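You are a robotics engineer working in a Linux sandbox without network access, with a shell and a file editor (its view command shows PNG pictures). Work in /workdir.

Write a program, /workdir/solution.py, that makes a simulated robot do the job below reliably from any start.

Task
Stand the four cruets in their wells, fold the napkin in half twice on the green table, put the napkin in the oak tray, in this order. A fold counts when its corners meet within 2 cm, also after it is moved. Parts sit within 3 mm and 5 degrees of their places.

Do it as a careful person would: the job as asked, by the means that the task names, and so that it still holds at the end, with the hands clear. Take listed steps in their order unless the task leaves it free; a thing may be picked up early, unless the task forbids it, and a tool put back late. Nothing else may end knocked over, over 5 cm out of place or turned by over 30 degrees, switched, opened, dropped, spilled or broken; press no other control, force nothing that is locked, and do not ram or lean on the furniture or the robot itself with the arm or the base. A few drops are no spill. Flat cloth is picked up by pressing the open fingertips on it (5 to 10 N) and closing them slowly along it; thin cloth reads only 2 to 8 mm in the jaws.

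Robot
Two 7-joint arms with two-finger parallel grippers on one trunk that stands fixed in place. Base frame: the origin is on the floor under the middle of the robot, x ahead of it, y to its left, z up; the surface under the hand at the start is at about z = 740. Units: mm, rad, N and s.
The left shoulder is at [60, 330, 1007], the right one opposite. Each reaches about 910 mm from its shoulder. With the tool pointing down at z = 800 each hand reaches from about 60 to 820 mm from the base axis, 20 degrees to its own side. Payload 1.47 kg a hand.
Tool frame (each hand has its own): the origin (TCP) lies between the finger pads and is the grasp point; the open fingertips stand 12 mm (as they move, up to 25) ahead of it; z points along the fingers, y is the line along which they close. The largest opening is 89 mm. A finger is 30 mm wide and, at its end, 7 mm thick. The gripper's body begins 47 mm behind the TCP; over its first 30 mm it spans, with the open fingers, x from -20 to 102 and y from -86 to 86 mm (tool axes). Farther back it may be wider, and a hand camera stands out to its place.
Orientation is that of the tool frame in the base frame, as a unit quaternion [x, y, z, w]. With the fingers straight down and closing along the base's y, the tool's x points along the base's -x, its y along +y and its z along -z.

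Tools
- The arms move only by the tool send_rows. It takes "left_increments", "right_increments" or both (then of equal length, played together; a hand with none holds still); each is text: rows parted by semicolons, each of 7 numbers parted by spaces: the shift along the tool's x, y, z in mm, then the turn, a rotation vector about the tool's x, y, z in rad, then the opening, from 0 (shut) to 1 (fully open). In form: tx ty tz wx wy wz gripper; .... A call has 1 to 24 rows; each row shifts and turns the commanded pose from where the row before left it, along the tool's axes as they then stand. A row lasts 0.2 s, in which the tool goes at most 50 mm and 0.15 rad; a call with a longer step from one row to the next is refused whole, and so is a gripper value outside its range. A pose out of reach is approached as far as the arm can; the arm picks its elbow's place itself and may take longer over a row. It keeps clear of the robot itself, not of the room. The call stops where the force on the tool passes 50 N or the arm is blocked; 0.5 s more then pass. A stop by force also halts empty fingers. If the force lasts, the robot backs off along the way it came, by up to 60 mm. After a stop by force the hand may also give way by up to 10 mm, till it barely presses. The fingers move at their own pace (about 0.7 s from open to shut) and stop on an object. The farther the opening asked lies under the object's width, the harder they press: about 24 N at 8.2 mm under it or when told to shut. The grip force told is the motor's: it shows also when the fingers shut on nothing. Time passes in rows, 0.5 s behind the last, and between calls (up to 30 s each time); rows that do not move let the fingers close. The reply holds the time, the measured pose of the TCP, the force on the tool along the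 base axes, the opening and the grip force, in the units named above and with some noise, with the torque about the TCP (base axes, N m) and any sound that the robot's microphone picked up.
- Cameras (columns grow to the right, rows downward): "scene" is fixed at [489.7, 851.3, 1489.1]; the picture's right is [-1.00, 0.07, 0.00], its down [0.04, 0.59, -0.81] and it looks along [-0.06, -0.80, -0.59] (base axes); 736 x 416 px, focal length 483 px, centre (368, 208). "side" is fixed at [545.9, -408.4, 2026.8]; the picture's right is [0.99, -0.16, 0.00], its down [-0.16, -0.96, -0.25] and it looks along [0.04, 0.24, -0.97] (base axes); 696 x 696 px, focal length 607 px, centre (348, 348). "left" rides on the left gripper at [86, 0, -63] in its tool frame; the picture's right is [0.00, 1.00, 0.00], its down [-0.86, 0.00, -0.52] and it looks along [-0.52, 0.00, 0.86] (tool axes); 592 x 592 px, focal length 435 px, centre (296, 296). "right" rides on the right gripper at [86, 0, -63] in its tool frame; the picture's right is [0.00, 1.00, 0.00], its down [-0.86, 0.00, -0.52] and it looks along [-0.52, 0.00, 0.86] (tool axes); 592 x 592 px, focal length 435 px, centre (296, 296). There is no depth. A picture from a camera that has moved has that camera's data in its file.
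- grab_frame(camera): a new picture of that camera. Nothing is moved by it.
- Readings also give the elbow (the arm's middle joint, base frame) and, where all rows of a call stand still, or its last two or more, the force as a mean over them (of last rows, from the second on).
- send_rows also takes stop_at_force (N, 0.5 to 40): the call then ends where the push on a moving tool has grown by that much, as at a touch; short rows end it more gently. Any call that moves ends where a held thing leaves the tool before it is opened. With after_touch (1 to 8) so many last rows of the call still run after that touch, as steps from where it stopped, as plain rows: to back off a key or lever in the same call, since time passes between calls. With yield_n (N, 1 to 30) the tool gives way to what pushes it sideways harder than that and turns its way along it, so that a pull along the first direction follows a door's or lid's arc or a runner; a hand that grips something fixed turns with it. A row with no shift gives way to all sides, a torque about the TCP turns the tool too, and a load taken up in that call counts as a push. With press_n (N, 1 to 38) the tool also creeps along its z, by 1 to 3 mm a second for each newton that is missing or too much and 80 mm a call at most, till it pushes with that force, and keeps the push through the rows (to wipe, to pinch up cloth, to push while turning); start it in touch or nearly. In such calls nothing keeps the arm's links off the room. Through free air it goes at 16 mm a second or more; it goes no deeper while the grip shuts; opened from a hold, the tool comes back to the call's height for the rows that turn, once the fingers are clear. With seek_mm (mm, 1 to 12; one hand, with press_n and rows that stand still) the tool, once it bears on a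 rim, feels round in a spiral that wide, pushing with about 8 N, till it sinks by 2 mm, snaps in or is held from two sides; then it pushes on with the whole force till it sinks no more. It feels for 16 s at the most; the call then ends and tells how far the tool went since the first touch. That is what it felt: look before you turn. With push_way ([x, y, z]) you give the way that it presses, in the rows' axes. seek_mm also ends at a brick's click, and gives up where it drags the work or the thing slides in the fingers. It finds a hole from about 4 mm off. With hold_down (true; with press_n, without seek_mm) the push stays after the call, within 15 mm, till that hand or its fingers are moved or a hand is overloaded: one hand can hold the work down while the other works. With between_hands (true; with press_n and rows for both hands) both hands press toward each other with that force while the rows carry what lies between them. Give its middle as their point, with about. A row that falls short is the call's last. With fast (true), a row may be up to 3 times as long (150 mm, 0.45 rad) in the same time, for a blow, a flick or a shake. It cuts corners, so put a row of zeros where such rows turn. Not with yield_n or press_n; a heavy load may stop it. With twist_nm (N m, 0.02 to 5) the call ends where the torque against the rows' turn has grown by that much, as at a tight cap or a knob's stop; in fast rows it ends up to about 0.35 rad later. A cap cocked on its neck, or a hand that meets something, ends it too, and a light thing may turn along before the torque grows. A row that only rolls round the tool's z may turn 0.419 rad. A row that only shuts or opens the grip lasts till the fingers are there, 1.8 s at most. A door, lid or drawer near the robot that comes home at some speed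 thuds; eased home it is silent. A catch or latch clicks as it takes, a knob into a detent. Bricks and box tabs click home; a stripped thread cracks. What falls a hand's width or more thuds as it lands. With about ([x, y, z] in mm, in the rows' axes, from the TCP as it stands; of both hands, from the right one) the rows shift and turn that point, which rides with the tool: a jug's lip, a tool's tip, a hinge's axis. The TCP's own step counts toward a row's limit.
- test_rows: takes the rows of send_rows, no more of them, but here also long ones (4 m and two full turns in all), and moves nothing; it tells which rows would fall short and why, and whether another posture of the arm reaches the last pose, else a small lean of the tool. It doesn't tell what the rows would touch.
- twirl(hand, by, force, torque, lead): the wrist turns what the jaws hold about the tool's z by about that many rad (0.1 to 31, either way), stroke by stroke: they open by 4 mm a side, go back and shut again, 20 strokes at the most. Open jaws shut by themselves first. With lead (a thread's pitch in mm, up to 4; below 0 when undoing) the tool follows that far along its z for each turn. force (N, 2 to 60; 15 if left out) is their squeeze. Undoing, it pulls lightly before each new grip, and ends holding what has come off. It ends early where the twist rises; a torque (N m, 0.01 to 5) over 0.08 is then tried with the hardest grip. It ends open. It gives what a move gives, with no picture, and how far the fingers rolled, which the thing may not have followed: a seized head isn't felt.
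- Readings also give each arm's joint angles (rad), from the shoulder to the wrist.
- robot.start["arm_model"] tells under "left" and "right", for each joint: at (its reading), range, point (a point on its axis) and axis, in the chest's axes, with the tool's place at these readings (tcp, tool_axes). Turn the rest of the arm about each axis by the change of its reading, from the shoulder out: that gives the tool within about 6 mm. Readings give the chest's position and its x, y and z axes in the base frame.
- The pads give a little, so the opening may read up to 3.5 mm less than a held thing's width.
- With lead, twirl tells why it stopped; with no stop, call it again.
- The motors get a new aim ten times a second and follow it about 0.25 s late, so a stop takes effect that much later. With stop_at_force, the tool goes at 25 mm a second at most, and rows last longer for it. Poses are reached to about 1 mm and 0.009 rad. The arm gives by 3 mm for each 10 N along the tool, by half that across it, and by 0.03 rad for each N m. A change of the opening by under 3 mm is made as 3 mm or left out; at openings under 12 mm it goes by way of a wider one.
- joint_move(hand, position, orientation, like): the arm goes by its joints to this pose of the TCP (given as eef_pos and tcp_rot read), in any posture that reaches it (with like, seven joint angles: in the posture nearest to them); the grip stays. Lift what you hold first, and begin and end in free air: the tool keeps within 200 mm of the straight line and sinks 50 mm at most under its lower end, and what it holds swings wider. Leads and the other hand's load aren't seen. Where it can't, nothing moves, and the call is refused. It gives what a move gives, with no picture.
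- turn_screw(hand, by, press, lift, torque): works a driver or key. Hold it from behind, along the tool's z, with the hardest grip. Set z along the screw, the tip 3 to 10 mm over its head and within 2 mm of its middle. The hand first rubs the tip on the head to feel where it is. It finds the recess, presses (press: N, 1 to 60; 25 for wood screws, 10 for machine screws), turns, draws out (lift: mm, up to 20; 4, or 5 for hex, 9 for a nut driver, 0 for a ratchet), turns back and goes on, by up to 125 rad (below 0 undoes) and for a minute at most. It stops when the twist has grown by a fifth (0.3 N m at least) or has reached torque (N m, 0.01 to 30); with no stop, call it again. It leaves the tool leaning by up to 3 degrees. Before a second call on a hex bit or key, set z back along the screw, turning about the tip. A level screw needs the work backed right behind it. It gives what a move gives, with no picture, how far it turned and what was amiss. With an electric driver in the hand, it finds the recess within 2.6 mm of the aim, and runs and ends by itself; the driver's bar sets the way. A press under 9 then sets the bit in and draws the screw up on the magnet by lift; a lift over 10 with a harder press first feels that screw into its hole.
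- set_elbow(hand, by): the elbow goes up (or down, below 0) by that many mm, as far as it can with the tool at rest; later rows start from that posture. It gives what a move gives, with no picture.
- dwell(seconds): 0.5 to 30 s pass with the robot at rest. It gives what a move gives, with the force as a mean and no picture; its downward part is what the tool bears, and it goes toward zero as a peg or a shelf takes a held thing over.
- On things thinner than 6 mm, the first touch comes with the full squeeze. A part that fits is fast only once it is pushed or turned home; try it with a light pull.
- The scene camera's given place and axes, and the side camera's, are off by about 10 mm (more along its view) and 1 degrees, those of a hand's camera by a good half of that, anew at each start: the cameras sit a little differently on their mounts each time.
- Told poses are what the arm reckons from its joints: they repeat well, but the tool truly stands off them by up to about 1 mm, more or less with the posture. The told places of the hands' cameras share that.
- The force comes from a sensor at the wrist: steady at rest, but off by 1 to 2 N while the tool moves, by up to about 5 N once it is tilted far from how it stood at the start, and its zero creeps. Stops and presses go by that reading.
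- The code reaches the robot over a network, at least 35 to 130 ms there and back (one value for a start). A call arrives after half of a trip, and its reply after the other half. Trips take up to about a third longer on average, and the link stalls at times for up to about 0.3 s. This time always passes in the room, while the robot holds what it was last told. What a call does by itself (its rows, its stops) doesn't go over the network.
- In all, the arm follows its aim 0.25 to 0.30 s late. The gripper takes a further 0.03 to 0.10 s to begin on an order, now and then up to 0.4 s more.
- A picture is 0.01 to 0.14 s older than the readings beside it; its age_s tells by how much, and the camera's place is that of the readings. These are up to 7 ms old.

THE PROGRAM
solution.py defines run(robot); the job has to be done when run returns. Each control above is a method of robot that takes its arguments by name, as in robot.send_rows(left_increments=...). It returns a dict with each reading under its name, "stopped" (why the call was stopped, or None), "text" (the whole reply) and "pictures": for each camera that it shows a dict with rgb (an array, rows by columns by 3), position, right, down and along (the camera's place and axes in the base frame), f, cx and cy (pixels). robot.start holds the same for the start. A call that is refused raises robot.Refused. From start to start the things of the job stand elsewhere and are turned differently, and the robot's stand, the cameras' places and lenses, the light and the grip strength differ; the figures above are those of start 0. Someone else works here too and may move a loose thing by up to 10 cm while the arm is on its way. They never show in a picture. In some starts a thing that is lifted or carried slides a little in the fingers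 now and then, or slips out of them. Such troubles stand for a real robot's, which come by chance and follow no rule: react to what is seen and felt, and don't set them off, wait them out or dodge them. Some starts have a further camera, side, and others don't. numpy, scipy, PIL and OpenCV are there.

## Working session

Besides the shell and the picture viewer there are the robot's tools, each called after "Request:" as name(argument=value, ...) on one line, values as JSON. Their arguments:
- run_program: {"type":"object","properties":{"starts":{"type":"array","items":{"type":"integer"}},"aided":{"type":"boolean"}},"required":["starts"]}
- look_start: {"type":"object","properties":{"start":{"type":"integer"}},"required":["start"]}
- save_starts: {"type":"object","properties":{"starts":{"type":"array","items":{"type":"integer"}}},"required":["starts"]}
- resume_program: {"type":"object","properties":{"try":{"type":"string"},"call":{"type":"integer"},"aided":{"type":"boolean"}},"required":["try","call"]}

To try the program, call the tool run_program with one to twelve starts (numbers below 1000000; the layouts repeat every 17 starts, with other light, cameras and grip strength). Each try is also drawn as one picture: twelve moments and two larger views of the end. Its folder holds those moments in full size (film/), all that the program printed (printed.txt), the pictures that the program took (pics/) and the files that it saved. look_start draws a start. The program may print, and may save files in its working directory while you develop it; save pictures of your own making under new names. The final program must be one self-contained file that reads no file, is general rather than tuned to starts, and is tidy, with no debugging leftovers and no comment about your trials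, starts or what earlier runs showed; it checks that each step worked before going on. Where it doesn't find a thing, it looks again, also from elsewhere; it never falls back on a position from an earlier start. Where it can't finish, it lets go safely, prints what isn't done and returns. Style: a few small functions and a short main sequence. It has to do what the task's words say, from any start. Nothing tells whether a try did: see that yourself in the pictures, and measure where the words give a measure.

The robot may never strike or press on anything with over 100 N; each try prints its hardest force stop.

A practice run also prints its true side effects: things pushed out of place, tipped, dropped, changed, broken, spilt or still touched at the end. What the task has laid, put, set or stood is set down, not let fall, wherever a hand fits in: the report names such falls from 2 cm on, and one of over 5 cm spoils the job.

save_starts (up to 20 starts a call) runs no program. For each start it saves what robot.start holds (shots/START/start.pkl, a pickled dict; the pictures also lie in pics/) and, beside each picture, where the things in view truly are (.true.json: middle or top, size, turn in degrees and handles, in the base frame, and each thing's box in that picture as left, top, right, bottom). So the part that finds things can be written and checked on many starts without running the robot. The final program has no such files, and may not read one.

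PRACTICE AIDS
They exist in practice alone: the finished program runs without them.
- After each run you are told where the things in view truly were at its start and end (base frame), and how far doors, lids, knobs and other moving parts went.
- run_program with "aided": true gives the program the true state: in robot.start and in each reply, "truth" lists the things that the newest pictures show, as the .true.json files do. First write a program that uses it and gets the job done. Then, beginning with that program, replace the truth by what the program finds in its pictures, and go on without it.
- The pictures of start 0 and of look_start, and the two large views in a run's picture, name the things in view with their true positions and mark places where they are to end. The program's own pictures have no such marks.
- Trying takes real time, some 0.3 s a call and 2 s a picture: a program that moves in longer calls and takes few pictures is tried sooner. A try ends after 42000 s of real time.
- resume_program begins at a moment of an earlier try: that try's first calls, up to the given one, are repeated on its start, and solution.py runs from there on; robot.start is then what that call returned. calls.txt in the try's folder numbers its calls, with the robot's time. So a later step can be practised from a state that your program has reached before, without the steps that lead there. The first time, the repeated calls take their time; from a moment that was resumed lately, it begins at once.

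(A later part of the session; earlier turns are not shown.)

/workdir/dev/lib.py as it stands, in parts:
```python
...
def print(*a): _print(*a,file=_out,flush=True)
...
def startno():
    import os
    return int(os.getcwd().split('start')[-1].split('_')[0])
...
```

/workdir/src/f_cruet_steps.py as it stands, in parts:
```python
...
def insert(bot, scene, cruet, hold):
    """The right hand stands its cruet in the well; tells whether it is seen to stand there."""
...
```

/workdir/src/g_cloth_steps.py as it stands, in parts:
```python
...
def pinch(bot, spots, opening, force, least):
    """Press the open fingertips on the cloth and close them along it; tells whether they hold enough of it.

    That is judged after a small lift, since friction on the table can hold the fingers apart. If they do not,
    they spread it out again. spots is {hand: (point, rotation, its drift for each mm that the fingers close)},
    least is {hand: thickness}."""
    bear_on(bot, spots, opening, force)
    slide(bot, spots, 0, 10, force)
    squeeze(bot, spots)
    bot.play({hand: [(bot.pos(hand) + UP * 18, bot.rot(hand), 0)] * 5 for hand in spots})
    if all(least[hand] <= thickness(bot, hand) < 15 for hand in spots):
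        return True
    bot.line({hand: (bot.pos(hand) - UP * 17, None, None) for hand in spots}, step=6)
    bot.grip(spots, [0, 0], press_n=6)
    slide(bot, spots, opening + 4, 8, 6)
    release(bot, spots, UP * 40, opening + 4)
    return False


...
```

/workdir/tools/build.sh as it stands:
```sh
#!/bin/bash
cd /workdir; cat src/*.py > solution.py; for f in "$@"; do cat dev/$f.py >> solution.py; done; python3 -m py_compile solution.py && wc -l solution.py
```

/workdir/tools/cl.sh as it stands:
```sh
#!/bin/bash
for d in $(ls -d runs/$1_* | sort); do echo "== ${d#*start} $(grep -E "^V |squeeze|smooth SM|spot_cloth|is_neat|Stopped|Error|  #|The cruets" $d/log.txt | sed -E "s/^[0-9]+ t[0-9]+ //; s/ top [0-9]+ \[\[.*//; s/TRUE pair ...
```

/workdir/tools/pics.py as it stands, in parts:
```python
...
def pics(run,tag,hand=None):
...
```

Request:
run_program(starts=[3516,3518,3521,3523,3527,3540,3525,3528,3530,3533,3535,3538], aided=true)

```text
start 3516: the program ran to its end; ended at 130 s after 74 calls; force stops 0; side effects: none; picture: runs/064_start3516/film.png
truly, at the start (base frame, mm): salt shaker middle [550.0, 281.0, 771.0], turned -129.0 degrees; pepper shaker middle [653.0, 342.0, 773.0], turned 91.0 degrees; vinegar cruet middle [408.0, 330.0, 785.0], turned 124.0 degrees; oil cruet middle [737.0, 279.0, 785.0], turned -90.0 degrees; napkin middle [521.0, 6.0, 741.0], its own corners [[701.0, -150.0, 741.0], [675.0, 186.0, 741.0], [341.0, 160.0, 741.0], [363.0, -170.0, 741.0]], 100% lying open; green table top [695.0, -33.0, 740.0], turned 90.0 degrees; oak tray top [474.0, -330.0, 748.0], turned 90.0 degrees; oak tray middle [510.0, -330.0, 752.0], turned -90.0 degrees
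truly, at the end (base frame, mm): salt shaker middle [550.0, 281.0, 771.0], turned -129.0 degrees; pepper shaker middle [653.0, 342.0, 773.0], turned 91.0 degrees; vinegar cruet middle [408.0, 330.0, 785.0], turned 124.0 degrees; oil cruet middle [737.0, 279.0, 785.0], turned -90.0 degrees; napkin middle [497.0, 25.0, 746.0], its own corners [[453.0, 96.0, 741.0], [411.0, 102.0, 741.0], [409.0, 113.0, 741.0], [410.0, 56.0, 741.0]], 27% lying open; green table top [695.0, -33.0, 740.0], turned 90.0 degrees; oak tray top [474.0, -330.0, 748.0], turned 90.0 degrees

start 3518: the program ran to its end; ended at 171 s after 96 calls; force stops 0; side effects: none; picture: runs/064_start3518/film.png
truly, at the start (base frame, mm): salt shaker middle [389.0, 217.0, 771.0], turned 177.0 degrees; pepper shaker middle [458.0, 300.0, 773.0], turned -67.0 degrees; vinegar cruet middle [601.0, 383.0, 785.0], turned -100.0 degrees; oil cruet middle [683.0, 265.0, 785.0], turned 56.0 degrees; napkin middle [578.0, 68.0, 742.0], its own corners [[768.0, -73.0, 741.0], [723.0, 249.0, 741.0], [390.0, 204.0, 740.0], [432.0, -116.0, 741.0]], 98% lying open; green table top [745.0, -33.0, 740.0], turned 90.0 degrees; oak tray top [524.0, -330.0, 748.0], turned 90.0 degrees; oak tray middle [560.0, -330.0, 752.0], turned -90.0 degrees
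truly, at the end (base frame, mm): salt shaker middle [389.0, 217.0, 771.0], turned 177.0 degrees; pepper shaker middle [458.0, 300.0, 773.0], turned -67.0 degrees; vinegar cruet middle [601.0, 383.0, 785.0], turned -100.0 degrees; oil cruet middle [683.0, 265.0, 785.0], turned 56.0 degrees; napkin middle [509.0, 42.0, 745.0], its own corners [[476.0, 108.0, 741.0], [475.0, 159.0, 741.0], [391.0, 105.0, 741.0], [428.0, 101.0, 741.0]], 33% lying open; green table top [745.0, -33.0, 740.0], turned 90.0 degrees; oak tray top [524.0, -330.0, 748.0], turned 90.0 degrees

start 3521: the program ran to its end; ended at 155 s after 80 calls; force stops 0; side effects: none; picture: runs/064_start3521/film.png
truly, at the start (base frame, mm): salt shaker middle [296.0, 328.0, 771.0], turned -48.0 degrees; pepper shaker middle [296.0, 390.0, 773.0], turned -177.0 degrees; vinegar cruet middle [480.0, 376.0, 785.0], turned 64.0 degrees; oil cruet middle [706.0, 302.0, 785.0], turned 84.0 degrees; napkin middle [445.0, 82.0, 741.0], its own corners [[636.0, -60.0, 741.0], [586.0, 273.0, 741.0], [254.0, 222.0, 741.0], [300.0, -105.0, 741.0]], 100% lying open; green table top [595.0, 17.0, 740.0], turned 90.0 degrees; oak tray top [374.0, -280.0, 748.0], turned 90.0 degrees; oak tray middle [410.0, -280.0, 752.0], turned -90.0 degrees
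truly, at the end (base frame, mm): salt shaker middle [296.0, 328.0, 771.0], turned -48.0 degrees; pepper shaker middle [296.0, 390.0, 773.0], turned -177.0 degrees; vinegar cruet middle [480.0, 376.0, 785.0], turned 64.0 degrees; oil cruet middle [706.0, 302.0, 785.0], turned 84.0 degrees; napkin middle [500.0, 63.0, 745.0], its own corners [[423.0, 145.0, 741.0], [421.0, 149.0, 741.0], [420.0, 148.0, 742.0], [428.0, 117.0, 740.0]], 27% lying open; green table top [595.0, 17.0, 740.0], turned 90.0 degrees; oak tray top [374.0, -280.0, 748.0], turned 90.0 degrees

start 3523: the program ran to its end; ended at 150 s after 81 calls; force stops 0; side effects: none; picture: runs/064_start3523/film.png
truly, at the start (base frame, mm): salt shaker middle [575.0, 254.0, 771.0], turned 114.0 degrees; pepper shaker middle [456.0, 369.0, 773.0], turned 58.0 degrees; vinegar cruet middle [427.0, 229.0, 785.0], turned -125.0 degrees; oil cruet middle [605.0, 356.0, 785.0], turned -62.0 degrees; napkin middle [563.0, 6.0, 741.0], its own corners [[766.0, -120.0, 741.0], [689.0, 205.0, 741.0], [362.0, 130.0, 741.0], [435.0, -193.0, 741.0]], 100% lying open; green table top [745.0, -33.0, 740.0], turned 90.0 degrees; oak tray top [524.0, -330.0, 748.0], turned 90.0 degrees; oak tray middle [560.0, -330.0, 752.0], turned -90.0 degrees
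truly, at the end (base frame, mm): salt shaker middle [575.0, 254.0, 771.0], turned 114.0 degrees; pepper shaker middle [456.0, 369.0, 773.0], turned 58.0 degrees; vinegar cruet middle [427.0, 229.0, 785.0], turned -125.0 degrees; oil cruet middle [605.0, 356.0, 785.0], turned -62.0 degrees; napkin middle [499.0, 23.0, 745.0], its own corners [[428.0, 110.0, 741.0], [416.0, 103.0, 741.0], [418.0, 106.0, 741.0], [421.0, 70.0, 741.0]], 27% lying open; green table top [745.0, -33.0, 740.0], turned 90.0 degrees; oak tray top [524.0, -330.0, 748.0], turned 90.0 degrees

start 3527: the program ran to its end; ended at 264 s after 158 calls; force stops 0; side effects: none; picture: runs/064_start3527/film.png
truly, at the start (base frame, mm): salt shaker middle [315.0, 330.0, 771.0], turned -113.0 degrees; pepper shaker middle [484.0, 406.0, 773.0], turned 5.0 degrees; vinegar cruet middle [437.0, 273.0, 785.0], turned 61.0 degrees; oil cruet middle [549.0, 380.0, 785.0], turned -164.0 degrees; napkin middle [428.0, 4.0, 741.0], its own corners [[613.0, -146.0, 741.0], [577.0, 188.0, 741.0], [243.0, 152.0, 741.0], [275.0, -177.0, 741.0]], 100% lying open; green table top [595.0, -33.0, 740.0], turned 90.0 degrees; oak tray middle [410.0, -330.0, 752.0], turned -90.0 degrees; tray leaflet middle [802.0, -276.0, 873.0], turned -79.0 degrees
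truly, at the end (base frame, mm): salt shaker middle [315.0, 330.0, 771.0], turned -113.0 degrees; pepper shaker middle [484.0, 406.0, 773.0], turned 5.0 degrees; vinegar cruet middle [437.0, 273.0, 785.0], turned 61.0 degrees; oil cruet middle [549.0, 380.0, 785.0], turned -164.0 degrees; napkin middle [482.0, 79.0, 745.0], its own corners [[405.0, 161.0, 741.0], [396.0, 157.0, 741.0], [390.0, 140.0, 742.0], [383.0, 116.0, 741.0]], 26% lying open; green table top [595.0, -33.0, 740.0], turned 90.0 degrees; oak tray top [374.0, -330.0, 748.0], turned 90.0 degrees

start 3540: the program ran to its end; ended at 188 s after 103 calls; force stops 0; side effects: none; picture: runs/064_start3540/film.png
truly, at the start (base frame, mm): salt shaker middle [575.0, 254.0, 771.0], turned 114.0 degrees; pepper shaker middle [456.0, 369.0, 773.0], turned 58.0 degrees; vinegar cruet middle [427.0, 229.0, 785.0], turned -125.0 degrees; oil cruet middle [605.0, 356.0, 785.0], turned -62.0 degrees; napkin middle [563.0, 6.0, 741.0], its own corners [[766.0, -120.0, 741.0], [689.0, 205.0, 741.0], [362.0, 130.0, 741.0], [435.0, -193.0, 741.0]], 100% lying open; green table top [745.0, -33.0, 740.0], turned 90.0 degrees; oak tray top [524.0, -330.0, 748.0], turned 90.0 degrees; oak tray middle [560.0, -330.0, 752.0], turned -90.0 degrees
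truly, at the end (base frame, mm): salt shaker middle [575.0, 254.0, 771.0], turned 114.0 degrees; pepper shaker middle [456.0, 369.0, 773.0], turned 58.0 degrees; vinegar cruet middle [427.0, 229.0, 785.0], turned -125.0 degrees; oil cruet middle [605.0, 356.0, 785.0], turned -62.0 degrees; napkin middle [533.0, -344.0, 753.0], its own corners [[477.0, -242.0, 749.0], [461.0, -260.0, 749.0], [457.0, -260.0, 749.0], [456.0, -272.0, 749.0]], 25% lying open; green table top [745.0, -33.0, 740.0], turned 90.0 degrees; oak tray top [524.0, -330.0, 748.0], turned 90.0 degrees; oak tray middle [560.0, -330.0, 752.0], turned -90.0 degrees; tray leaflet middle [968.0, -187.0, 873.0], turned -73.0 degrees

start 3525: the program ran to its end; ended at 150 s after 77 calls; force stops 0; side effects: none; picture: runs/064_start3525/film.png
truly, at the start (base frame, mm): salt shaker middle [663.0, 227.0, 771.0], turned 57.0 degrees; pepper shaker middle [487.0, 255.0, 773.0], turned 172.0 degrees; vinegar cruet middle [361.0, 366.0, 785.0], turned -7.0 degrees; oil cruet middle [251.0, 401.0, 785.0], turned -129.0 degrees; napkin middle [408.0, 55.0, 741.0], its own corners [[592.0, -96.0, 741.0], [558.0, 238.0, 741.0], [224.0, 204.0, 741.0], [254.0, -125.0, 741.0]], 100% lying open; green table top [595.0, -33.0, 740.0], turned 90.0 degrees; oak tray top [374.0, -330.0, 748.0], turned 90.0 degrees; oak tray middle [410.0, -330.0, 752.0], turned -90.0 degrees; tray leaflet middle [780.0, -297.0, 873.0], turned -95.0 degrees
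truly, at the end (base frame, mm): salt shaker middle [663.0, 227.0, 771.0], turned 57.0 degrees; pepper shaker middle [487.0, 255.0, 773.0], turned 172.0 degrees; vinegar cruet middle [361.0, 366.0, 785.0], turned -7.0 degrees; oil cruet middle [251.0, 401.0, 785.0], turned -129.0 degrees; napkin middle [508.0, 27.0, 744.0], its own corners [[463.0, 135.0, 741.0], [425.0, 107.0, 741.0], [422.0, 107.0, 742.0], [426.0, 93.0, 741.0]], 27% lying open; green table top [595.0, -33.0, 740.0], turned 90.0 degrees; oak tray top [374.0, -330.0, 748.0], turned 90.0 degrees

start 3528: the program ran to its end; ended at 215 s after 116 calls; force stops 0; side effects: none; picture: runs/064_start3528/film.png
truly, at the start (base frame, mm): salt shaker middle [593.0, 268.0, 771.0], turned 111.0 degrees; pepper shaker middle [343.0, 316.0, 773.0], turned -168.0 degrees; vinegar cruet middle [490.0, 387.0, 785.0], turned 0.0 degrees; oil cruet middle [766.0, 340.0, 785.0], turned -51.0 degrees; napkin middle [447.0, 63.0, 741.0], its own corners [[642.0, -75.0, 741.0], [583.0, 256.0, 741.0], [254.0, 198.0, 741.0], [307.0, -129.0, 741.0]], 100% lying open; green table top [645.0, -33.0, 740.0], turned 90.0 degrees; oak tray top [424.0, -330.0, 748.0], turned 90.0 degrees; oak tray middle [460.0, -330.0, 752.0], turned -90.0 degrees
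truly, at the end (base frame, mm): salt shaker middle [593.0, 268.0, 771.0], turned 111.0 degrees; pepper shaker middle [343.0, 316.0, 773.0], turned -168.0 degrees; vinegar cruet middle [490.0, 387.0, 785.0], turned 0.0 degrees; oil cruet middle [766.0, 340.0, 785.0], turned -51.0 degrees; napkin middle [424.0, -351.0, 752.0], its own corners [[353.0, -261.0, 749.0], [362.0, -255.0, 749.0], [358.0, -255.0, 750.0], [341.0, -288.0, 749.0]], 26% lying open; green table top [645.0, -33.0, 740.0], turned 90.0 degrees; oak tray top [424.0, -330.0, 748.0], turned 90.0 degrees; oak tray middle [460.0, -330.0, 752.0], turned -90.0 degrees; tray leaflet middle [850.0, -193.0, 873.0], turned -98.0 degrees

start 3530: the program ran to its end; ended at 132 s after 74 calls; force stops 0; side effects: none; picture: runs/064_start3530/film.png
truly, at the start (base frame, mm): salt shaker middle [424.0, 228.0, 771.0], turned 151.0 degrees; pepper shaker middle [724.0, 218.0, 773.0], turned 13.0 degrees; vinegar cruet middle [520.0, 232.0, 785.0], turned 95.0 degrees; oil cruet middle [713.0, 292.0, 785.0], turned -131.0 degrees; napkin middle [518.0, 11.0, 741.0], its own corners [[707.0, -134.0, 741.0], [661.0, 200.0, 741.0], [329.0, 154.0, 741.0], [371.0, -174.0, 741.0]], 100% lying open; green table top [695.0, -33.0, 740.0], turned 90.0 degrees; oak tray top [474.0, -330.0, 748.0], turned 90.0 degrees; oak tray middle [510.0, -330.0, 752.0], turned -90.0 degrees
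truly, at the end (base frame, mm): salt shaker middle [424.0, 228.0, 771.0], turned 151.0 degrees; pepper shaker middle [724.0, 218.0, 773.0], turned 13.0 degrees; vinegar cruet middle [520.0, 232.0, 785.0], turned 95.0 degrees; oil cruet middle [713.0, 292.0, 785.0], turned -131.0 degrees; napkin middle [494.0, 26.0, 747.0], its own corners [[410.0, 118.0, 741.0], [419.0, 102.0, 742.0], [418.0, 104.0, 742.0], [427.0, 59.0, 741.0]], 26% lying open; green table top [695.0, -33.0, 740.0], turned 90.0 degrees; oak tray top [474.0, -330.0, 748.0], turned 90.0 degrees

start 3533: the program ran to its end; ended at 135 s after 77 calls; force stops 0; side effects: none; picture: runs/064_start3533/film.png
truly, at the start (base frame, mm): salt shaker middle [550.0, 281.0, 771.0], turned -129.0 degrees; pepper shaker middle [653.0, 342.0, 773.0], turned 91.0 degrees; vinegar cruet middle [408.0, 330.0, 785.0], turned 124.0 degrees; oil cruet middle [737.0, 279.0, 785.0], turned -90.0 degrees; napkin middle [521.0, 6.0, 741.0], its own corners [[701.0, -150.0, 741.0], [675.0, 186.0, 741.0], [341.0, 160.0, 741.0], [363.0, -170.0, 741.0]], 100% lying open; green table top [695.0, -33.0, 740.0], turned 90.0 degrees; oak tray top [474.0, -330.0, 748.0], turned 90.0 degrees; oak tray middle [510.0, -330.0, 752.0], turned -90.0 degrees; tray leaflet middle [841.0, -302.0, 873.0], turned -93.0 degrees
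truly, at the end (base frame, mm): salt shaker middle [550.0, 281.0, 771.0], turned -129.0 degrees; pepper shaker middle [653.0, 342.0, 773.0], turned 91.0 degrees; vinegar cruet middle [408.0, 330.0, 785.0], turned 124.0 degrees; oil cruet middle [737.0, 279.0, 785.0], turned -90.0 degrees; napkin middle [506.0, 28.0, 744.0], its own corners [[456.0, 133.0, 741.0], [424.0, 108.0, 741.0], [421.0, 108.0, 741.0], [431.0, 96.0, 741.0]], 27% lying open; green table top [695.0, -33.0, 740.0], turned 90.0 degrees; oak tray top [474.0, -330.0, 748.0], turned 90.0 degrees

start 3535: the program ran to its end; ended at 158 s after 89 calls; force stops 0; side effects: none; picture: runs/064_start3535/film.png
truly, at the start (base frame, mm): salt shaker middle [389.0, 217.0, 771.0], turned 177.0 degrees; pepper shaker middle [458.0, 300.0, 773.0], turned -67.0 degrees; vinegar cruet middle [601.0, 382.0, 785.0], turned -100.0 degrees; oil cruet middle [683.0, 264.0, 785.0], turned 56.0 degrees; napkin middle [578.0, 68.0, 742.0], its own corners [[768.0, -73.0, 741.0], [723.0, 249.0, 741.0], [390.0, 204.0, 740.0], [432.0, -116.0, 741.0]], 98% lying open; green table top [745.0, -33.0, 740.0], turned 90.0 degrees; oak tray top [524.0, -330.0, 748.0], turned 90.0 degrees; oak tray middle [560.0, -330.0, 752.0], turned -90.0 degrees
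truly, at the end (base frame, mm): salt shaker middle [389.0, 217.0, 771.0], turned 177.0 degrees; pepper shaker middle [458.0, 300.0, 773.0], turned -67.0 degrees; vinegar cruet middle [601.0, 382.0, 785.0], turned -100.0 degrees; oil cruet middle [683.0, 265.0, 785.0], turned 55.0 degrees; napkin middle [496.0, 36.0, 743.0], its own corners [[404.0, 104.0, 741.0], [438.0, 141.0, 741.0], [408.0, 106.0, 742.0], [401.0, 93.0, 741.0]], 28% lying open; green table top [745.0, -33.0, 740.0], turned 90.0 degrees; oak tray top [524.0, -330.0, 748.0], turned 90.0 degrees

start 3538: the program ran to its end; ended at 267 s after 154 calls; force stops 0; side effects: none; picture: runs/064_start3538/film.png
truly, at the start (base frame, mm): salt shaker middle [296.0, 328.0, 771.0], turned -48.0 degrees; pepper shaker middle [296.0, 390.0, 773.0], turned -177.0 degrees; vinegar cruet middle [480.0, 376.0, 785.0], turned 64.0 degrees; oil cruet middle [706.0, 302.0, 785.0], turned 84.0 degrees; napkin middle [445.0, 82.0, 741.0], its own corners [[636.0, -60.0, 741.0], [586.0, 273.0, 741.0], [254.0, 222.0, 741.0], [300.0, -105.0, 741.0]], 100% lying open; green table top [595.0, 17.0, 740.0], turned 90.0 degrees; oak tray top [374.0, -280.0, 748.0], turned 90.0 degrees; oak tray middle [410.0, -280.0, 752.0], turned -90.0 degrees
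truly, at the end (base frame, mm): salt shaker middle [296.0, 328.0, 771.0], turned -48.0 degrees; pepper shaker middle [296.0, 390.0, 773.0], turned -177.0 degrees; vinegar cruet middle [480.0, 376.0, 785.0], turned 64.0 degrees; oil cruet middle [706.0, 302.0, 785.0], turned 84.0 degrees; napkin middle [459.0, 111.0, 745.0], its own corners [[358.0, 164.0, 741.0], [357.0, 161.0, 741.0], [355.0, 146.0, 742.0], [354.0, 125.0, 741.0]], 25% lying open; green table top [595.0, 17.0, 740.0], turned 90.0 degrees; oak tray top [374.0, -280.0, 748.0], turned 90.0 degrees
```

```bash
cd /workdir && tools/cl.sh 064 70 | sed -E 's/\[[0-9 .]+\] 0\.[0-9]+ T 33[0-9] 33[0-9] all 47[0-9];//; s/ \[[0-9.]+, [0-9.]+\];//g' | cut -c1-700; python3 - <<'EOF'
import glob
from PIL import Image,ImageDraw
import json,sys
sys.path.insert(0,'tools')
W=Image.new('RGB',(6*300,2*300))
for i,d in enumerate(sorted(glob.glob('runs/064*'))):
    from pics import pics
    m=pics(d[5:],'fold_again/find_napkin') or pics(d[5:],'fold_again')
    im=Image.open(m[0]['file']).convert('RGB').rotate(180).crop((166,200,426,460)).resize((300,300),Image.BICUBIC)
    ImageDraw.Draw(im).text((2,2),d[-4:],fill='red'); W.paste(im,(i%6*300,i//6*300))
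W.save('/tmp/m.png')
EOF
```

```text
== 3516  1.5 1.9;[337 175 357 166.] 0.82 T 39 16 all 354;ok; 12.9 11.1;V l 12.9@19;V r 3.3@8;  # 65 115.5 ['release'] ['left hand out of reach, approached as far a;[183 175 173 173.] 0.72 T 59 11 all 59;is_neat False;Stopped the corners of the second fold do not meet;
== 3518 [318 341 325 342.] 0.90 T 339 336 all 469;SM; 2.1 2.1;[339 167 340 171.] 0.97 T 2 6 all 340;ok; 3.2 9.1;V l 3.2@18;V r 8.4@16;  # 87 155.5 ['release'] ['left hand out of reach, approached as far a;[186 154 164 148.] 0.76 T 49 100 all 100;is_neat False;Stopped the corners of the second fold do not meet;
== 3521  2.1 2.1;[338 168 337 168.] 0.93 T 1 2 all 338;ok; 6.4 4.8;V l 6.4@13;V r 4.8@20;[145 178 152 164.] 0.84 T 28 2 all 33;is_neat False;Stopped the corners of the second fold do not meet;
== 3523  1.9 1.9;[337 166 339 169.] 0.94 T 3 3 all 339;ok; 3.5 5.9;V l 3.2@19;V r 5.7@15;  # 71 135.0 ['release'] ['left hand out of reach, approached as far a;[147 179 155 173.] 0.86 T 41 4 all 41;is_neat False;Stopped the corners of the second fold do not meet;
== 3525  2.1 2.1;[336 167 339 169.] 0.97 T 2 1 all 339;ok; 5.7 4.4;V l 5.7@17;V r 4.4@28;  # 68 134.3 ['release'] ['left hand out of reach, approached as far a;[139 185 192 173.] 0.74 T 56 3 all 56;is_neat False;Stopped the corners of the second fold do not meet;
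== 3527  2.2 2.2;[339 168 338 169.] 0.94 T 2 1 all 338;ok; 3.2 6.8;V l 3.2@20;V r 6.8@10;  # 70 131.3 ['release'] ['left hand out of reach, approached as far a;[155 180 186 166.] 0.81 T 62 2 all 62;ok;V corners [[10, 16], [2, 12], [2, 14], [-14, -42]]; 2.2;V r 2.2@20;[150 184 178 158.] 0.72 T 55 12 all 55; 2.2;V r 2.2@20;[150 175 172 173.] 0.63 T 52 14 all 52; 2.2;V r 2.2@20;[150 178 173 174.] 0.67 T 51 15 all 51; 2.2;V r 2.2@21;[144 176 191 173.] 0.72 T 50 18 all 50;Stopped the fingers get no hold of the folded napkin;
== 3528  2.0 2.0;[338 167 340 170.] 0.93 T 2 2 all 339;ok; 5.4 5.1;V l 5.4@16;V r 3.7@27;  # 66 126.0 ['release'] ['left hand out of reach, approached as far a;[162 180 181 163.] 0.83 T 51 5 all 61;ok;V corners [[1, 9], [9, 16], [4, 15], [-14, -40]]; 2.0;V r 2.0@25;[151 179 174 173.] 0.82 T 49 6 all 59; 3.1;V r 3.1@17;[158 188 193 158.] 0.66 T 30 4 all 39;V done T 30 4 all 39;
== 3530  2.0 2.0;[338 167 338 169.] 0.94 T 3 2 all 339;ok; 10.9 3.9;V l 10.9@25;V r 3.9@27;  # 65 116.2 ['release'] ['left hand out of reach, approached as far a;[172 172 163 164.] 0.71 T 61 2 all 61;is_neat False;Stopped the corners of the second fold do not meet;
== 3533  2.0 2.0;[338 167 337 169.] 0.94 T 2 2 all 338;ok; 5.6 4.3;V l 5.6@17;V r 4.3@27;  # 68 120.0 ['release'] ['left hand out of reach, approached as far a;[150 175 152 172.] 0.83 T 45 3 all 45;is_neat False;Stopped the corners of the second fold do not meet;
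== 3535 [314 337 326 339.] 0.90 T 339 336 all 469;SM;[334 328 333 336.] 0.88 T 337 329 all 471; 1.9 1.9;[335 162 337 175.] 0.94 T 3 5 all 338;ok; 2.4 4.3;V l 2.4@27;V r 4.3@27;  # 79 141.1 ['release'] ['left hand out of reach, approached as far a;[168 177 197 166.] 0.78 T 11 46 all 61;is_neat False;Stopped the corners of the second fold do not meet;
== 3538  2.0 2.0;[336 167 337 169.] 0.94 T 1 3 all 337;ok; 3.3 4.0;V l 3.3@28;V r 4.0@27;[162 176 184 163.] 0.82 T 51 2 all 51;ok;V corners [[6, 12], [1, 12], [2, 11], [-10, -36]]; 2.0;V r 2.0@27;[149 175 183 168.] 0.81 T 44 4 all 44; 2.0;V r 2.0@28;[158 178 181 166.] 0.86 T 42 4 all 42; 2.0;V r 2.0@27;[164 133 182 139.] 0.74 T 41 12 all 41; 2.0;V r 2.0@27;[152 165 186 160.] 0.68 T 39 15 all 39;Stopped the fingers get no hold of the folded napkin;
== 3540  1.9 1.9;[338 166 338 169.] 0.95 T 3 4 all 337;ok; 5.1 3.5;V l 5.1@21;V r 3.5@16;  # 71 137.6 ['release'] ['left hand out of reach, approached as far a;[164 180 168 159.] 0.81 T 40 3 all 40;ok;V corners [[13, 16], [-2, 2], [-5, 2], [-6, -20]]; 3.5;V r 3.2@20;[176 172 178 163.] 0.65 T 37 4 all 37;V done T 37 4 all 37;
```

View /tmp/m.png

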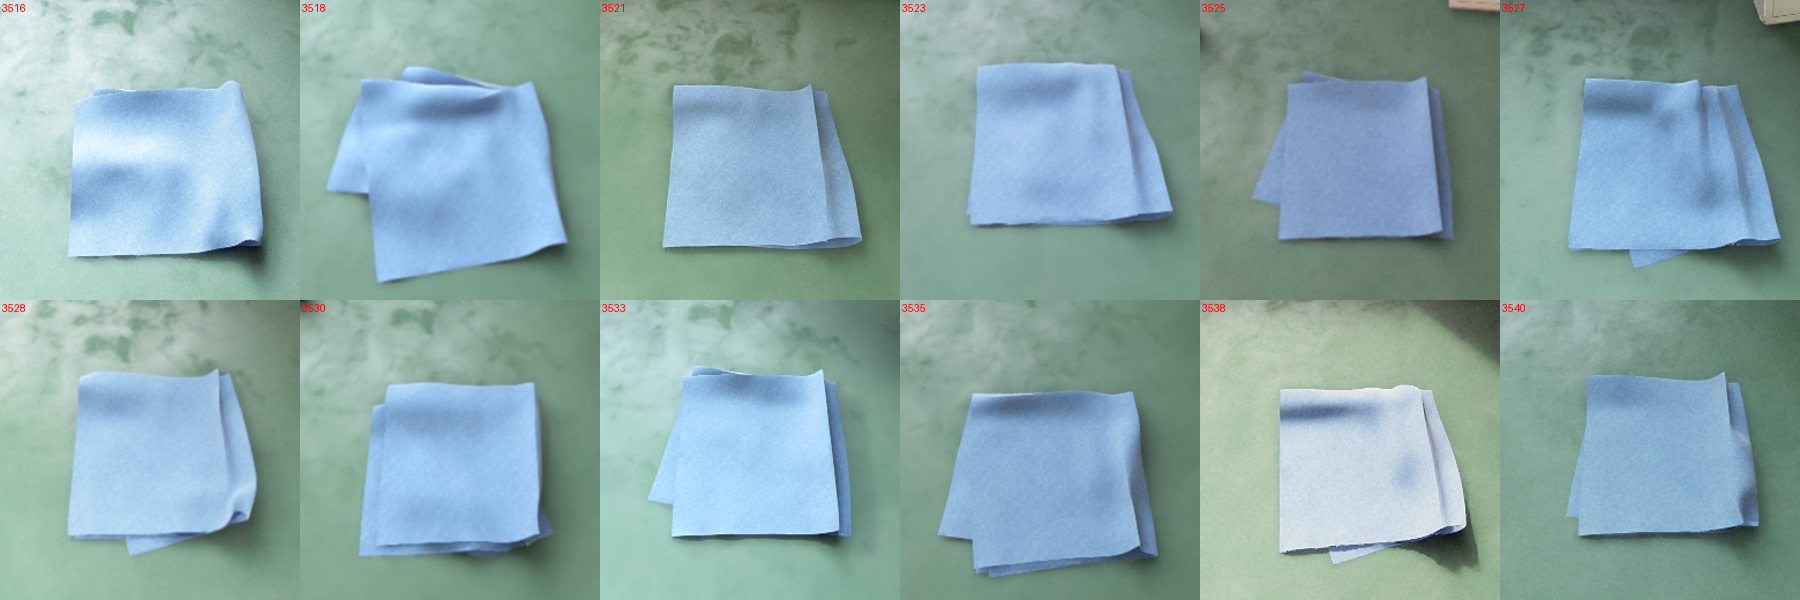

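```bash
cd /workdir && grep -h "out of reach" runs/05[89]*/log.txt runs/047*/log.txt | cut -d'[' -f2-3 | cut -c1-60 | sort | uniq -c; grep -h -B1 -A1 "\['release'\]" runs/064_start3516/all.txt | tail -5 | cut -c1-330; sed -i 's/thickness(bot, hand) < 15/thickness(bot, hand) < 6/' src/g_cloth_steps.py; cat > dev/v.py <<'EOF'
STARTS=[3516,3518,3521,3523,3527,3540,3525,3528,3530,3533,3535,3538]
OPENINGS=([48,36][STARTS.index(startno())%2],)*5
print('V op',OPENINGS[0])
EOF
tools/build.sh log e38 v
```

```text
      1 'lay'] ['left hand out of reach, approached as far as the ar
     17 'release'] ['left hand out of reach, approached as far as th
63 113.0 ['lay'] send_rows l [576.3, -40.3, 774.9] F [-3.8, 0.8, 0.2] gap 12.9 19.2 el [321, 198, 1061] q [0.3, 1.3, 0.9, 0.8, -0.9, 1.7, 1.0] r [433.4, -38.3, 773.9] F [2.3, 0.1, 3.9] gap 3.3 20.9 el [190, -289, 1271] q [0.2, 0.3, 0.4, 2.5, -0.6, 0.0, -2.0]
64 114.3 ['release'] send_rows l [576.8, -40.3, 777.2] F [-1.5, 0.8, 0.1] gap 23.7 0.0 el [320, 195, 1058] q [0.3, 1.3, 0.9, 0.8, -0.9, 1.7, 0.9] r [432.5, -38.7, 775.6] F [0.2, 0.2, 0.7] gap 24.1 0.1 el [189, -291, 1272] q [0.1, 0.3, 0.4, 2.5, -0.6, 0.0, -2.0]
65 115.5 ['release'] send_rows l [575.7, -58.5, 809.7] F [-1.7, 0.8, 0.4] gap 23.7 0.1 el [294, 147, 1035] q [0.5, 1.4, 0.8, 0.4, -0.9, 1.8, 0.8] r [432.8, -62.3, 815.5] F [0.1, 0.4, 0.4] gap 24.1 0.2 el [150, -320, 1289] q [-0.4, 0.2, 0.9, 2.6, -0.3, 0.1, -2.3]
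66 117.8 ['release'] send_rows l [575.2, -59.5, 915.1] F [-0.1, 0.2, -0.1] gap 88.4 0.0 el [305, 270, 1165] q [0.1, 0.9, 1.0, 1.2, -0.8, 1.4, 1.1] r [433.0, -62.3, 915.6] F [0.3, 0.3, -0.2] gap 88.8 0.1 el [118, -307, 1297] q [-0.5, 0.1, 1.1, 2.2, -0.1, 1.0, -2.4]
67 120.8 ['lay_pack'] send_rows l [575.1, 291.0, 945.3] F [-0.4, 0.5, -0.1] gap 88.4 0.0 el [186, 455, 1245] q [-1.1, 0.6, 1.4, 1.9, -0.6, 1.2, 0.6]
1306 solution.py
```

Request:
run_program(starts=[3516,3518,3521,3523,3527,3540,3525,3528,3530,3533,3535,3538], aided=true)

```text
start 3516: the program ran to its end; ended at 205 s after 106 calls; force stops 0; side effects: none; picture: runs/065_start3516/film.png
truly, at the start (base frame, mm): salt shaker middle [550.0, 281.0, 771.0], turned -129.0 degrees; pepper shaker middle [653.0, 342.0, 773.0], turned 91.0 degrees; vinegar cruet middle [408.0, 330.0, 785.0], turned 124.0 degrees; oil cruet middle [737.0, 279.0, 785.0], turned -90.0 degrees; napkin middle [521.0, 6.0, 741.0], its own corners [[701.0, -150.0, 741.0], [675.0, 186.0, 741.0], [341.0, 160.0, 741.0], [363.0, -170.0, 741.0]], 100% lying open; green table top [695.0, -33.0, 740.0], turned 90.0 degrees; oak tray top [474.0, -330.0, 748.0], turned 90.0 degrees; oak tray middle [510.0, -330.0, 752.0], turned -90.0 degrees
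truly, at the end (base frame, mm): salt shaker middle [550.0, 281.0, 771.0], turned -129.0 degrees; pepper shaker middle [653.0, 342.0, 773.0], turned 91.0 degrees; vinegar cruet middle [408.0, 330.0, 785.0], turned 124.0 degrees; oil cruet middle [737.0, 279.0, 785.0], turned -90.0 degrees; napkin middle [497.0, 37.0, 743.0], its own corners [[426.0, 127.0, 741.0], [423.0, 128.0, 742.0], [392.0, 87.0, 741.0], [423.0, 117.0, 741.0]], 29% lying open; green table top [695.0, -33.0, 740.0], turned 90.0 degrees; oak tray top [474.0, -330.0, 748.0], turned 90.0 degrees

start 3518: the program ran to its end; ended at 361 s after 200 calls; force stops 0; side effects: none; picture: runs/065_start3518/film.png
truly, at the start (base frame, mm): salt shaker middle [389.0, 217.0, 771.0], turned 177.0 degrees; pepper shaker middle [458.0, 300.0, 773.0], turned -67.0 degrees; vinegar cruet middle [601.0, 383.0, 785.0], turned -100.0 degrees; oil cruet middle [683.0, 265.0, 785.0], turned 56.0 degrees; napkin middle [578.0, 68.0, 742.0], its own corners [[768.0, -73.0, 741.0], [723.0, 249.0, 741.0], [390.0, 204.0, 740.0], [432.0, -116.0, 741.0]], 98% lying open; green table top [745.0, -33.0, 740.0], turned 90.0 degrees; oak tray top [524.0, -330.0, 748.0], turned 90.0 degrees; oak tray middle [560.0, -330.0, 752.0], turned -90.0 degrees
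truly, at the end (base frame, mm): salt shaker middle [389.0, 217.0, 771.0], turned 177.0 degrees; pepper shaker middle [458.0, 300.0, 773.0], turned -67.0 degrees; vinegar cruet middle [601.0, 383.0, 785.0], turned -100.0 degrees; oil cruet middle [683.0, 265.0, 785.0], turned 56.0 degrees; napkin middle [523.0, 22.0, 742.0], its own corners [[426.0, -127.0, 741.0], [464.0, 200.0, 741.0], [436.0, 167.0, 741.0], [433.0, -135.0, 741.0]], 50% lying open; green table top [745.0, -33.0, 740.0], turned 90.0 degrees; oak tray top [524.0, -330.0, 748.0], turned 90.0 degrees

start 3521: the program ran to its end; ended at 168 s after 98 calls; force stops 0; side effects: none; picture: runs/065_start3521/film.png
truly, at the start (base frame, mm): salt shaker middle [296.0, 328.0, 771.0], turned -48.0 degrees; pepper shaker middle [296.0, 390.0, 773.0], turned -177.0 degrees; vinegar cruet middle [480.0, 376.0, 785.0], turned 64.0 degrees; oil cruet middle [706.0, 302.0, 785.0], turned 84.0 degrees; napkin middle [445.0, 82.0, 741.0], its own corners [[636.0, -60.0, 741.0], [586.0, 273.0, 741.0], [254.0, 222.0, 741.0], [300.0, -105.0, 741.0]], 100% lying open; green table top [595.0, 17.0, 740.0], turned 90.0 degrees; oak tray top [374.0, -280.0, 748.0], turned 90.0 degrees; oak tray middle [410.0, -280.0, 752.0], turned -90.0 degrees
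truly, at the end (base frame, mm): salt shaker middle [296.0, 328.0, 771.0], turned -48.0 degrees; pepper shaker middle [296.0, 390.0, 773.0], turned -177.0 degrees; vinegar cruet middle [480.0, 376.0, 785.0], turned 64.0 degrees; oil cruet middle [706.0, 302.0, 785.0], turned 84.0 degrees; napkin middle [377.0, -277.0, 750.0], its own corners [[302.0, -191.0, 749.0], [301.0, -191.0, 750.0], [300.0, -192.0, 751.0], [300.0, -198.0, 749.0]], 26% lying open; green table top [595.0, 17.0, 740.0], turned 90.0 degrees; oak tray top [374.0, -280.0, 748.0], turned 90.0 degrees; oak tray middle [410.0, -280.0, 752.0], turned -90.0 degrees; tray leaflet middle [816.0, -183.0, 873.0], turned -99.0 degrees

start 3523: the program ran to its end; ended at 335 s after 182 calls; force stops 0; side effects: none; picture: runs/065_start3523/film.png
truly, at the start (base frame, mm): salt shaker middle [575.0, 254.0, 771.0], turned 114.0 degrees; pepper shaker middle [456.0, 369.0, 773.0], turned 58.0 degrees; vinegar cruet middle [427.0, 229.0, 785.0], turned -125.0 degrees; oil cruet middle [605.0, 356.0, 785.0], turned -62.0 degrees; napkin middle [563.0, 6.0, 741.0], its own corners [[766.0, -120.0, 741.0], [689.0, 205.0, 741.0], [362.0, 130.0, 741.0], [435.0, -193.0, 741.0]], 100% lying open; green table top [745.0, -33.0, 740.0], turned 90.0 degrees; oak tray top [524.0, -330.0, 748.0], turned 90.0 degrees; oak tray middle [560.0, -330.0, 752.0], turned -90.0 degrees
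truly, at the end (base frame, mm): salt shaker middle [575.0, 254.0, 771.0], turned 114.0 degrees; pepper shaker middle [456.0, 369.0, 773.0], turned 58.0 degrees; vinegar cruet middle [427.0, 229.0, 785.0], turned -125.0 degrees; oil cruet middle [605.0, 356.0, 785.0], turned -62.0 degrees; napkin middle [517.0, 9.0, 741.0], its own corners [[439.0, -161.0, 741.0], [436.0, 174.0, 741.0], [434.0, 169.0, 741.0], [436.0, -152.0, 742.0]], 52% lying open; green table top [745.0, -33.0, 740.0], turned 90.0 degrees; oak tray top [524.0, -330.0, 748.0], turned 90.0 degrees

start 3527: the program ran to its end; ended at 346 s after 183 calls; force stops 0; side effects: none; picture: runs/065_start3527/film.png
truly, at the start (base frame, mm): salt shaker middle [315.0, 330.0, 771.0], turned -113.0 degrees; pepper shaker middle [484.0, 406.0, 773.0], turned 5.0 degrees; vinegar cruet middle [437.0, 273.0, 785.0], turned 61.0 degrees; oil cruet middle [549.0, 380.0, 785.0], turned -164.0 degrees; napkin middle [428.0, 4.0, 741.0], its own corners [[613.0, -146.0, 741.0], [577.0, 188.0, 741.0], [243.0, 152.0, 741.0], [275.0, -177.0, 741.0]], 100% lying open; green table top [595.0, -33.0, 740.0], turned 90.0 degrees; oak tray middle [410.0, -330.0, 752.0], turned -90.0 degrees; tray leaflet middle [802.0, -276.0, 873.0], turned -79.0 degrees
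truly, at the end (base frame, mm): salt shaker middle [315.0, 330.0, 771.0], turned -113.0 degrees; pepper shaker middle [484.0, 406.0, 773.0], turned 5.0 degrees; vinegar cruet middle [437.0, 273.0, 785.0], turned 61.0 degrees; oil cruet middle [549.0, 380.0, 785.0], turned -164.0 degrees; napkin middle [502.0, 8.0, 741.0], its own corners [[411.0, -155.0, 741.0], [431.0, 176.0, 741.0], [431.0, 178.0, 741.0], [407.0, -143.0, 742.0]], 51% lying open; green table top [595.0, -33.0, 740.0], turned 90.0 degrees; oak tray top [374.0, -330.0, 748.0], turned 90.0 degrees

start 3540: the program ran to its end; ended at 214 s after 127 calls; force stops 0; side effects: none; picture: runs/065_start3540/film.png
truly, at the start (base frame, mm): salt shaker middle [575.0, 254.0, 771.0], turned 114.0 degrees; pepper shaker middle [456.0, 369.0, 773.0], turned 58.0 degrees; vinegar cruet middle [427.0, 229.0, 785.0], turned -125.0 degrees; oil cruet middle [605.0, 356.0, 785.0], turned -62.0 degrees; napkin middle [563.0, 6.0, 741.0], its own corners [[766.0, -120.0, 741.0], [689.0, 205.0, 741.0], [362.0, 130.0, 741.0], [435.0, -193.0, 741.0]], 100% lying open; green table top [745.0, -33.0, 740.0], turned 90.0 degrees; oak tray top [524.0, -330.0, 748.0], turned 90.0 degrees; oak tray middle [560.0, -330.0, 752.0], turned -90.0 degrees
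truly, at the end (base frame, mm): salt shaker middle [575.0, 254.0, 771.0], turned 114.0 degrees; pepper shaker middle [456.0, 369.0, 773.0], turned 58.0 degrees; vinegar cruet middle [427.0, 229.0, 785.0], turned -125.0 degrees; oil cruet middle [605.0, 356.0, 785.0], turned -62.0 degrees; napkin middle [523.0, -329.0, 750.0], its own corners [[443.0, -247.0, 749.0], [443.0, -249.0, 750.0], [441.0, -248.0, 751.0], [442.0, -254.0, 749.0]], 26% lying open; green table top [745.0, -33.0, 740.0], turned 90.0 degrees; oak tray top [524.0, -330.0, 748.0], turned 90.0 degrees; oak tray middle [560.0, -330.0, 752.0], turned -90.0 degrees; tray leaflet middle [968.0, -187.0, 873.0], turned -73.0 degrees

start 3525: the program ran to its end; ended at 168 s after 100 calls; force stops 0; side effects: none; picture: runs/065_start3525/film.png
truly, at the start (base frame, mm): salt shaker middle [663.0, 227.0, 771.0], turned 57.0 degrees; pepper shaker middle [487.0, 255.0, 773.0], turned 172.0 degrees; vinegar cruet middle [361.0, 366.0, 785.0], turned -7.0 degrees; oil cruet middle [251.0, 401.0, 785.0], turned -129.0 degrees; napkin middle [408.0, 55.0, 741.0], its own corners [[592.0, -96.0, 741.0], [558.0, 238.0, 741.0], [224.0, 204.0, 741.0], [254.0, -125.0, 741.0]], 100% lying open; green table top [595.0, -33.0, 740.0], turned 90.0 degrees; oak tray top [374.0, -330.0, 748.0], turned 90.0 degrees; oak tray middle [410.0, -330.0, 752.0], turned -90.0 degrees; tray leaflet middle [780.0, -297.0, 873.0], turned -95.0 degrees
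truly, at the end (base frame, mm): salt shaker middle [663.0, 227.0, 771.0], turned 57.0 degrees; pepper shaker middle [487.0, 255.0, 773.0], turned 172.0 degrees; vinegar cruet middle [361.0, 366.0, 785.0], turned -7.0 degrees; oil cruet middle [251.0, 401.0, 785.0], turned -129.0 degrees; napkin middle [374.0, -327.0, 750.0], its own corners [[297.0, -244.0, 749.0], [296.0, -243.0, 750.0], [295.0, -243.0, 751.0], [297.0, -246.0, 749.0]], 26% lying open; green table top [595.0, -33.0, 740.0], turned 90.0 degrees; oak tray top [374.0, -330.0, 748.0], turned 90.0 degrees; oak tray middle [410.0, -330.0, 752.0], turned -90.0 degrees; tray leaflet middle [780.0, -297.0, 873.0], turned -95.0 degrees

start 3528: the program ran to its end; ended at 169 s after 95 calls; force stops 0; side effects: none; picture: runs/065_start3528/film.png
truly, at the start (base frame, mm): salt shaker middle [593.0, 268.0, 771.0], turned 111.0 degrees; pepper shaker middle [343.0, 316.0, 773.0], turned -168.0 degrees; vinegar cruet middle [490.0, 387.0, 785.0], turned 0.0 degrees; oil cruet middle [766.0, 340.0, 785.0], turned -51.0 degrees; napkin middle [447.0, 63.0, 741.0], its own corners [[642.0, -75.0, 741.0], [583.0, 256.0, 741.0], [254.0, 198.0, 741.0], [307.0, -129.0, 741.0]], 100% lying open; green table top [645.0, -33.0, 740.0], turned 90.0 degrees; oak tray top [424.0, -330.0, 748.0], turned 90.0 degrees; oak tray middle [460.0, -330.0, 752.0], turned -90.0 degrees
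truly, at the end (base frame, mm): salt shaker middle [593.0, 268.0, 771.0], turned 111.0 degrees; pepper shaker middle [343.0, 316.0, 773.0], turned -168.0 degrees; vinegar cruet middle [490.0, 387.0, 785.0], turned 0.0 degrees; oil cruet middle [766.0, 340.0, 785.0], turned -51.0 degrees; napkin middle [424.0, -329.0, 750.0], its own corners [[347.0, -246.0, 749.0], [346.0, -245.0, 750.0], [345.0, -245.0, 751.0], [346.0, -251.0, 749.0]], 26% lying open; green table top [645.0, -33.0, 740.0], turned 90.0 degrees; oak tray top [424.0, -330.0, 748.0], turned 90.0 degrees; oak tray middle [460.0, -330.0, 752.0], turned -90.0 degrees; tray leaflet middle [850.0, -193.0, 873.0], turned -98.0 degrees

start 3530: the program ran to its end; ended at 164 s after 93 calls; force stops 0; side effects: none; picture: runs/065_start3530/film.png
truly, at the start (base frame, mm): salt shaker middle [424.0, 228.0, 771.0], turned 151.0 degrees; pepper shaker middle [724.0, 218.0, 773.0], turned 13.0 degrees; vinegar cruet middle [520.0, 232.0, 785.0], turned 95.0 degrees; oil cruet middle [713.0, 292.0, 785.0], turned -131.0 degrees; napkin middle [518.0, 11.0, 741.0], its own corners [[707.0, -134.0, 741.0], [661.0, 200.0, 741.0], [329.0, 154.0, 741.0], [371.0, -174.0, 741.0]], 100% lying open; green table top [695.0, -33.0, 740.0], turned 90.0 degrees; oak tray top [474.0, -330.0, 748.0], turned 90.0 degrees; oak tray middle [510.0, -330.0, 752.0], turned -90.0 degrees
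truly, at the end (base frame, mm): salt shaker middle [424.0, 228.0, 771.0], turned 151.0 degrees; pepper shaker middle [724.0, 218.0, 773.0], turned 13.0 degrees; vinegar cruet middle [520.0, 232.0, 785.0], turned 95.0 degrees; oil cruet middle [713.0, 292.0, 785.0], turned -131.0 degrees; napkin middle [476.0, -328.0, 750.0], its own corners [[400.0, -244.0, 750.0], [398.0, -243.0, 751.0], [397.0, -243.0, 752.0], [401.0, -246.0, 749.0]], 26% lying open; green table top [695.0, -33.0, 740.0], turned 90.0 degrees; oak tray top [474.0, -330.0, 748.0], turned 90.0 degrees; oak tray middle [510.0, -330.0, 752.0], turned -90.0 degrees; tray leaflet middle [928.0, -227.0, 873.0], turned -94.0 degrees

start 3533: the program ran to its end; ended at 402 s after 228 calls; force stops 0; side effects: none; picture: runs/065_start3533/film.png
truly, at the start (base frame, mm): salt shaker middle [550.0, 281.0, 771.0], turned -129.0 degrees; pepper shaker middle [653.0, 342.0, 773.0], turned 91.0 degrees; vinegar cruet middle [408.0, 330.0, 785.0], turned 124.0 degrees; oil cruet middle [737.0, 279.0, 785.0], turned -90.0 degrees; napkin middle [521.0, 6.0, 741.0], its own corners [[701.0, -150.0, 741.0], [675.0, 186.0, 741.0], [341.0, 160.0, 741.0], [363.0, -170.0, 741.0]], 100% lying open; green table top [695.0, -33.0, 740.0], turned 90.0 degrees; oak tray top [474.0, -330.0, 748.0], turned 90.0 degrees; oak tray middle [510.0, -330.0, 752.0], turned -90.0 degrees; tray leaflet middle [841.0, -302.0, 873.0], turned -93.0 degrees
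truly, at the end (base frame, mm): salt shaker middle [550.0, 281.0, 771.0], turned -129.0 degrees; pepper shaker middle [653.0, 342.0, 773.0], turned 91.0 degrees; vinegar cruet middle [408.0, 330.0, 785.0], turned 124.0 degrees; oil cruet middle [737.0, 279.0, 785.0], turned -90.0 degrees; napkin middle [504.0, 7.0, 741.0], its own corners [[417.0, -158.0, 741.0], [428.0, 178.0, 741.0], [426.0, 179.0, 742.0], [418.0, -156.0, 742.0]], 51% lying open; green table top [695.0, -33.0, 740.0], turned 90.0 degrees; oak tray top [474.0, -330.0, 748.0], turned 90.0 degrees

start 3535: the program ran to its end; ended at 403 s after 210 calls; force stops 0; side effects: none; picture: runs/065_start3535/film.png
truly, at the start (base frame, mm): salt shaker middle [389.0, 217.0, 771.0], turned 177.0 degrees; pepper shaker middle [458.0, 300.0, 773.0], turned -67.0 degrees; vinegar cruet middle [601.0, 382.0, 785.0], turned -100.0 degrees; oil cruet middle [683.0, 264.0, 785.0], turned 56.0 degrees; napkin middle [578.0, 68.0, 742.0], its own corners [[768.0, -73.0, 741.0], [723.0, 249.0, 741.0], [390.0, 204.0, 740.0], [432.0, -116.0, 741.0]], 98% lying open; green table top [745.0, -33.0, 740.0], turned 90.0 degrees; oak tray top [524.0, -330.0, 748.0], turned 90.0 degrees; oak tray middle [560.0, -330.0, 752.0], turned -90.0 degrees
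truly, at the end (base frame, mm): salt shaker middle [389.0, 217.0, 771.0], turned 177.0 degrees; pepper shaker middle [458.0, 300.0, 773.0], turned -67.0 degrees; vinegar cruet middle [601.0, 382.0, 785.0], turned -100.0 degrees; oil cruet middle [683.0, 265.0, 785.0], turned 56.0 degrees; napkin middle [515.0, 11.0, 742.0], its own corners [[413.0, -140.0, 741.0], [471.0, 189.0, 741.0], [444.0, 174.0, 741.0], [414.0, -143.0, 741.0]], 51% lying open; green table top [745.0, -33.0, 740.0], turned 90.0 degrees; oak tray top [524.0, -330.0, 748.0], turned 90.0 degrees

start 3538: the program ran to its end; ended at 168 s after 97 calls; force stops 0; side effects: none; picture: runs/065_start3538/film.png
truly, at the start (base frame, mm): salt shaker middle [296.0, 328.0, 771.0], turned -48.0 degrees; pepper shaker middle [296.0, 390.0, 773.0], turned -177.0 degrees; vinegar cruet middle [480.0, 376.0, 785.0], turned 64.0 degrees; oil cruet middle [706.0, 302.0, 785.0], turned 84.0 degrees; napkin middle [445.0, 82.0, 741.0], its own corners [[636.0, -60.0, 741.0], [586.0, 273.0, 741.0], [254.0, 222.0, 741.0], [300.0, -105.0, 741.0]], 100% lying open; green table top [595.0, 17.0, 740.0], turned 90.0 degrees; oak tray top [374.0, -280.0, 748.0], turned 90.0 degrees; oak tray middle [410.0, -280.0, 752.0], turned -90.0 degrees
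truly, at the end (base frame, mm): salt shaker middle [296.0, 328.0, 771.0], turned -48.0 degrees; pepper shaker middle [296.0, 390.0, 773.0], turned -177.0 degrees; vinegar cruet middle [480.0, 376.0, 785.0], turned 64.0 degrees; oil cruet middle [706.0, 302.0, 785.0], turned 84.0 degrees; napkin middle [375.0, -280.0, 750.0], its own corners [[295.0, -197.0, 750.0], [299.0, -196.0, 750.0], [298.0, -195.0, 751.0], [296.0, -200.0, 749.0]], 26% lying open; green table top [595.0, 17.0, 740.0], turned 90.0 degrees; oak tray top [374.0, -280.0, 748.0], turned 90.0 degrees; oak tray middle [410.0, -280.0, 752.0], turned -90.0 degrees; tray leaflet middle [816.0, -183.0, 873.0], turned -99.0 degrees
```

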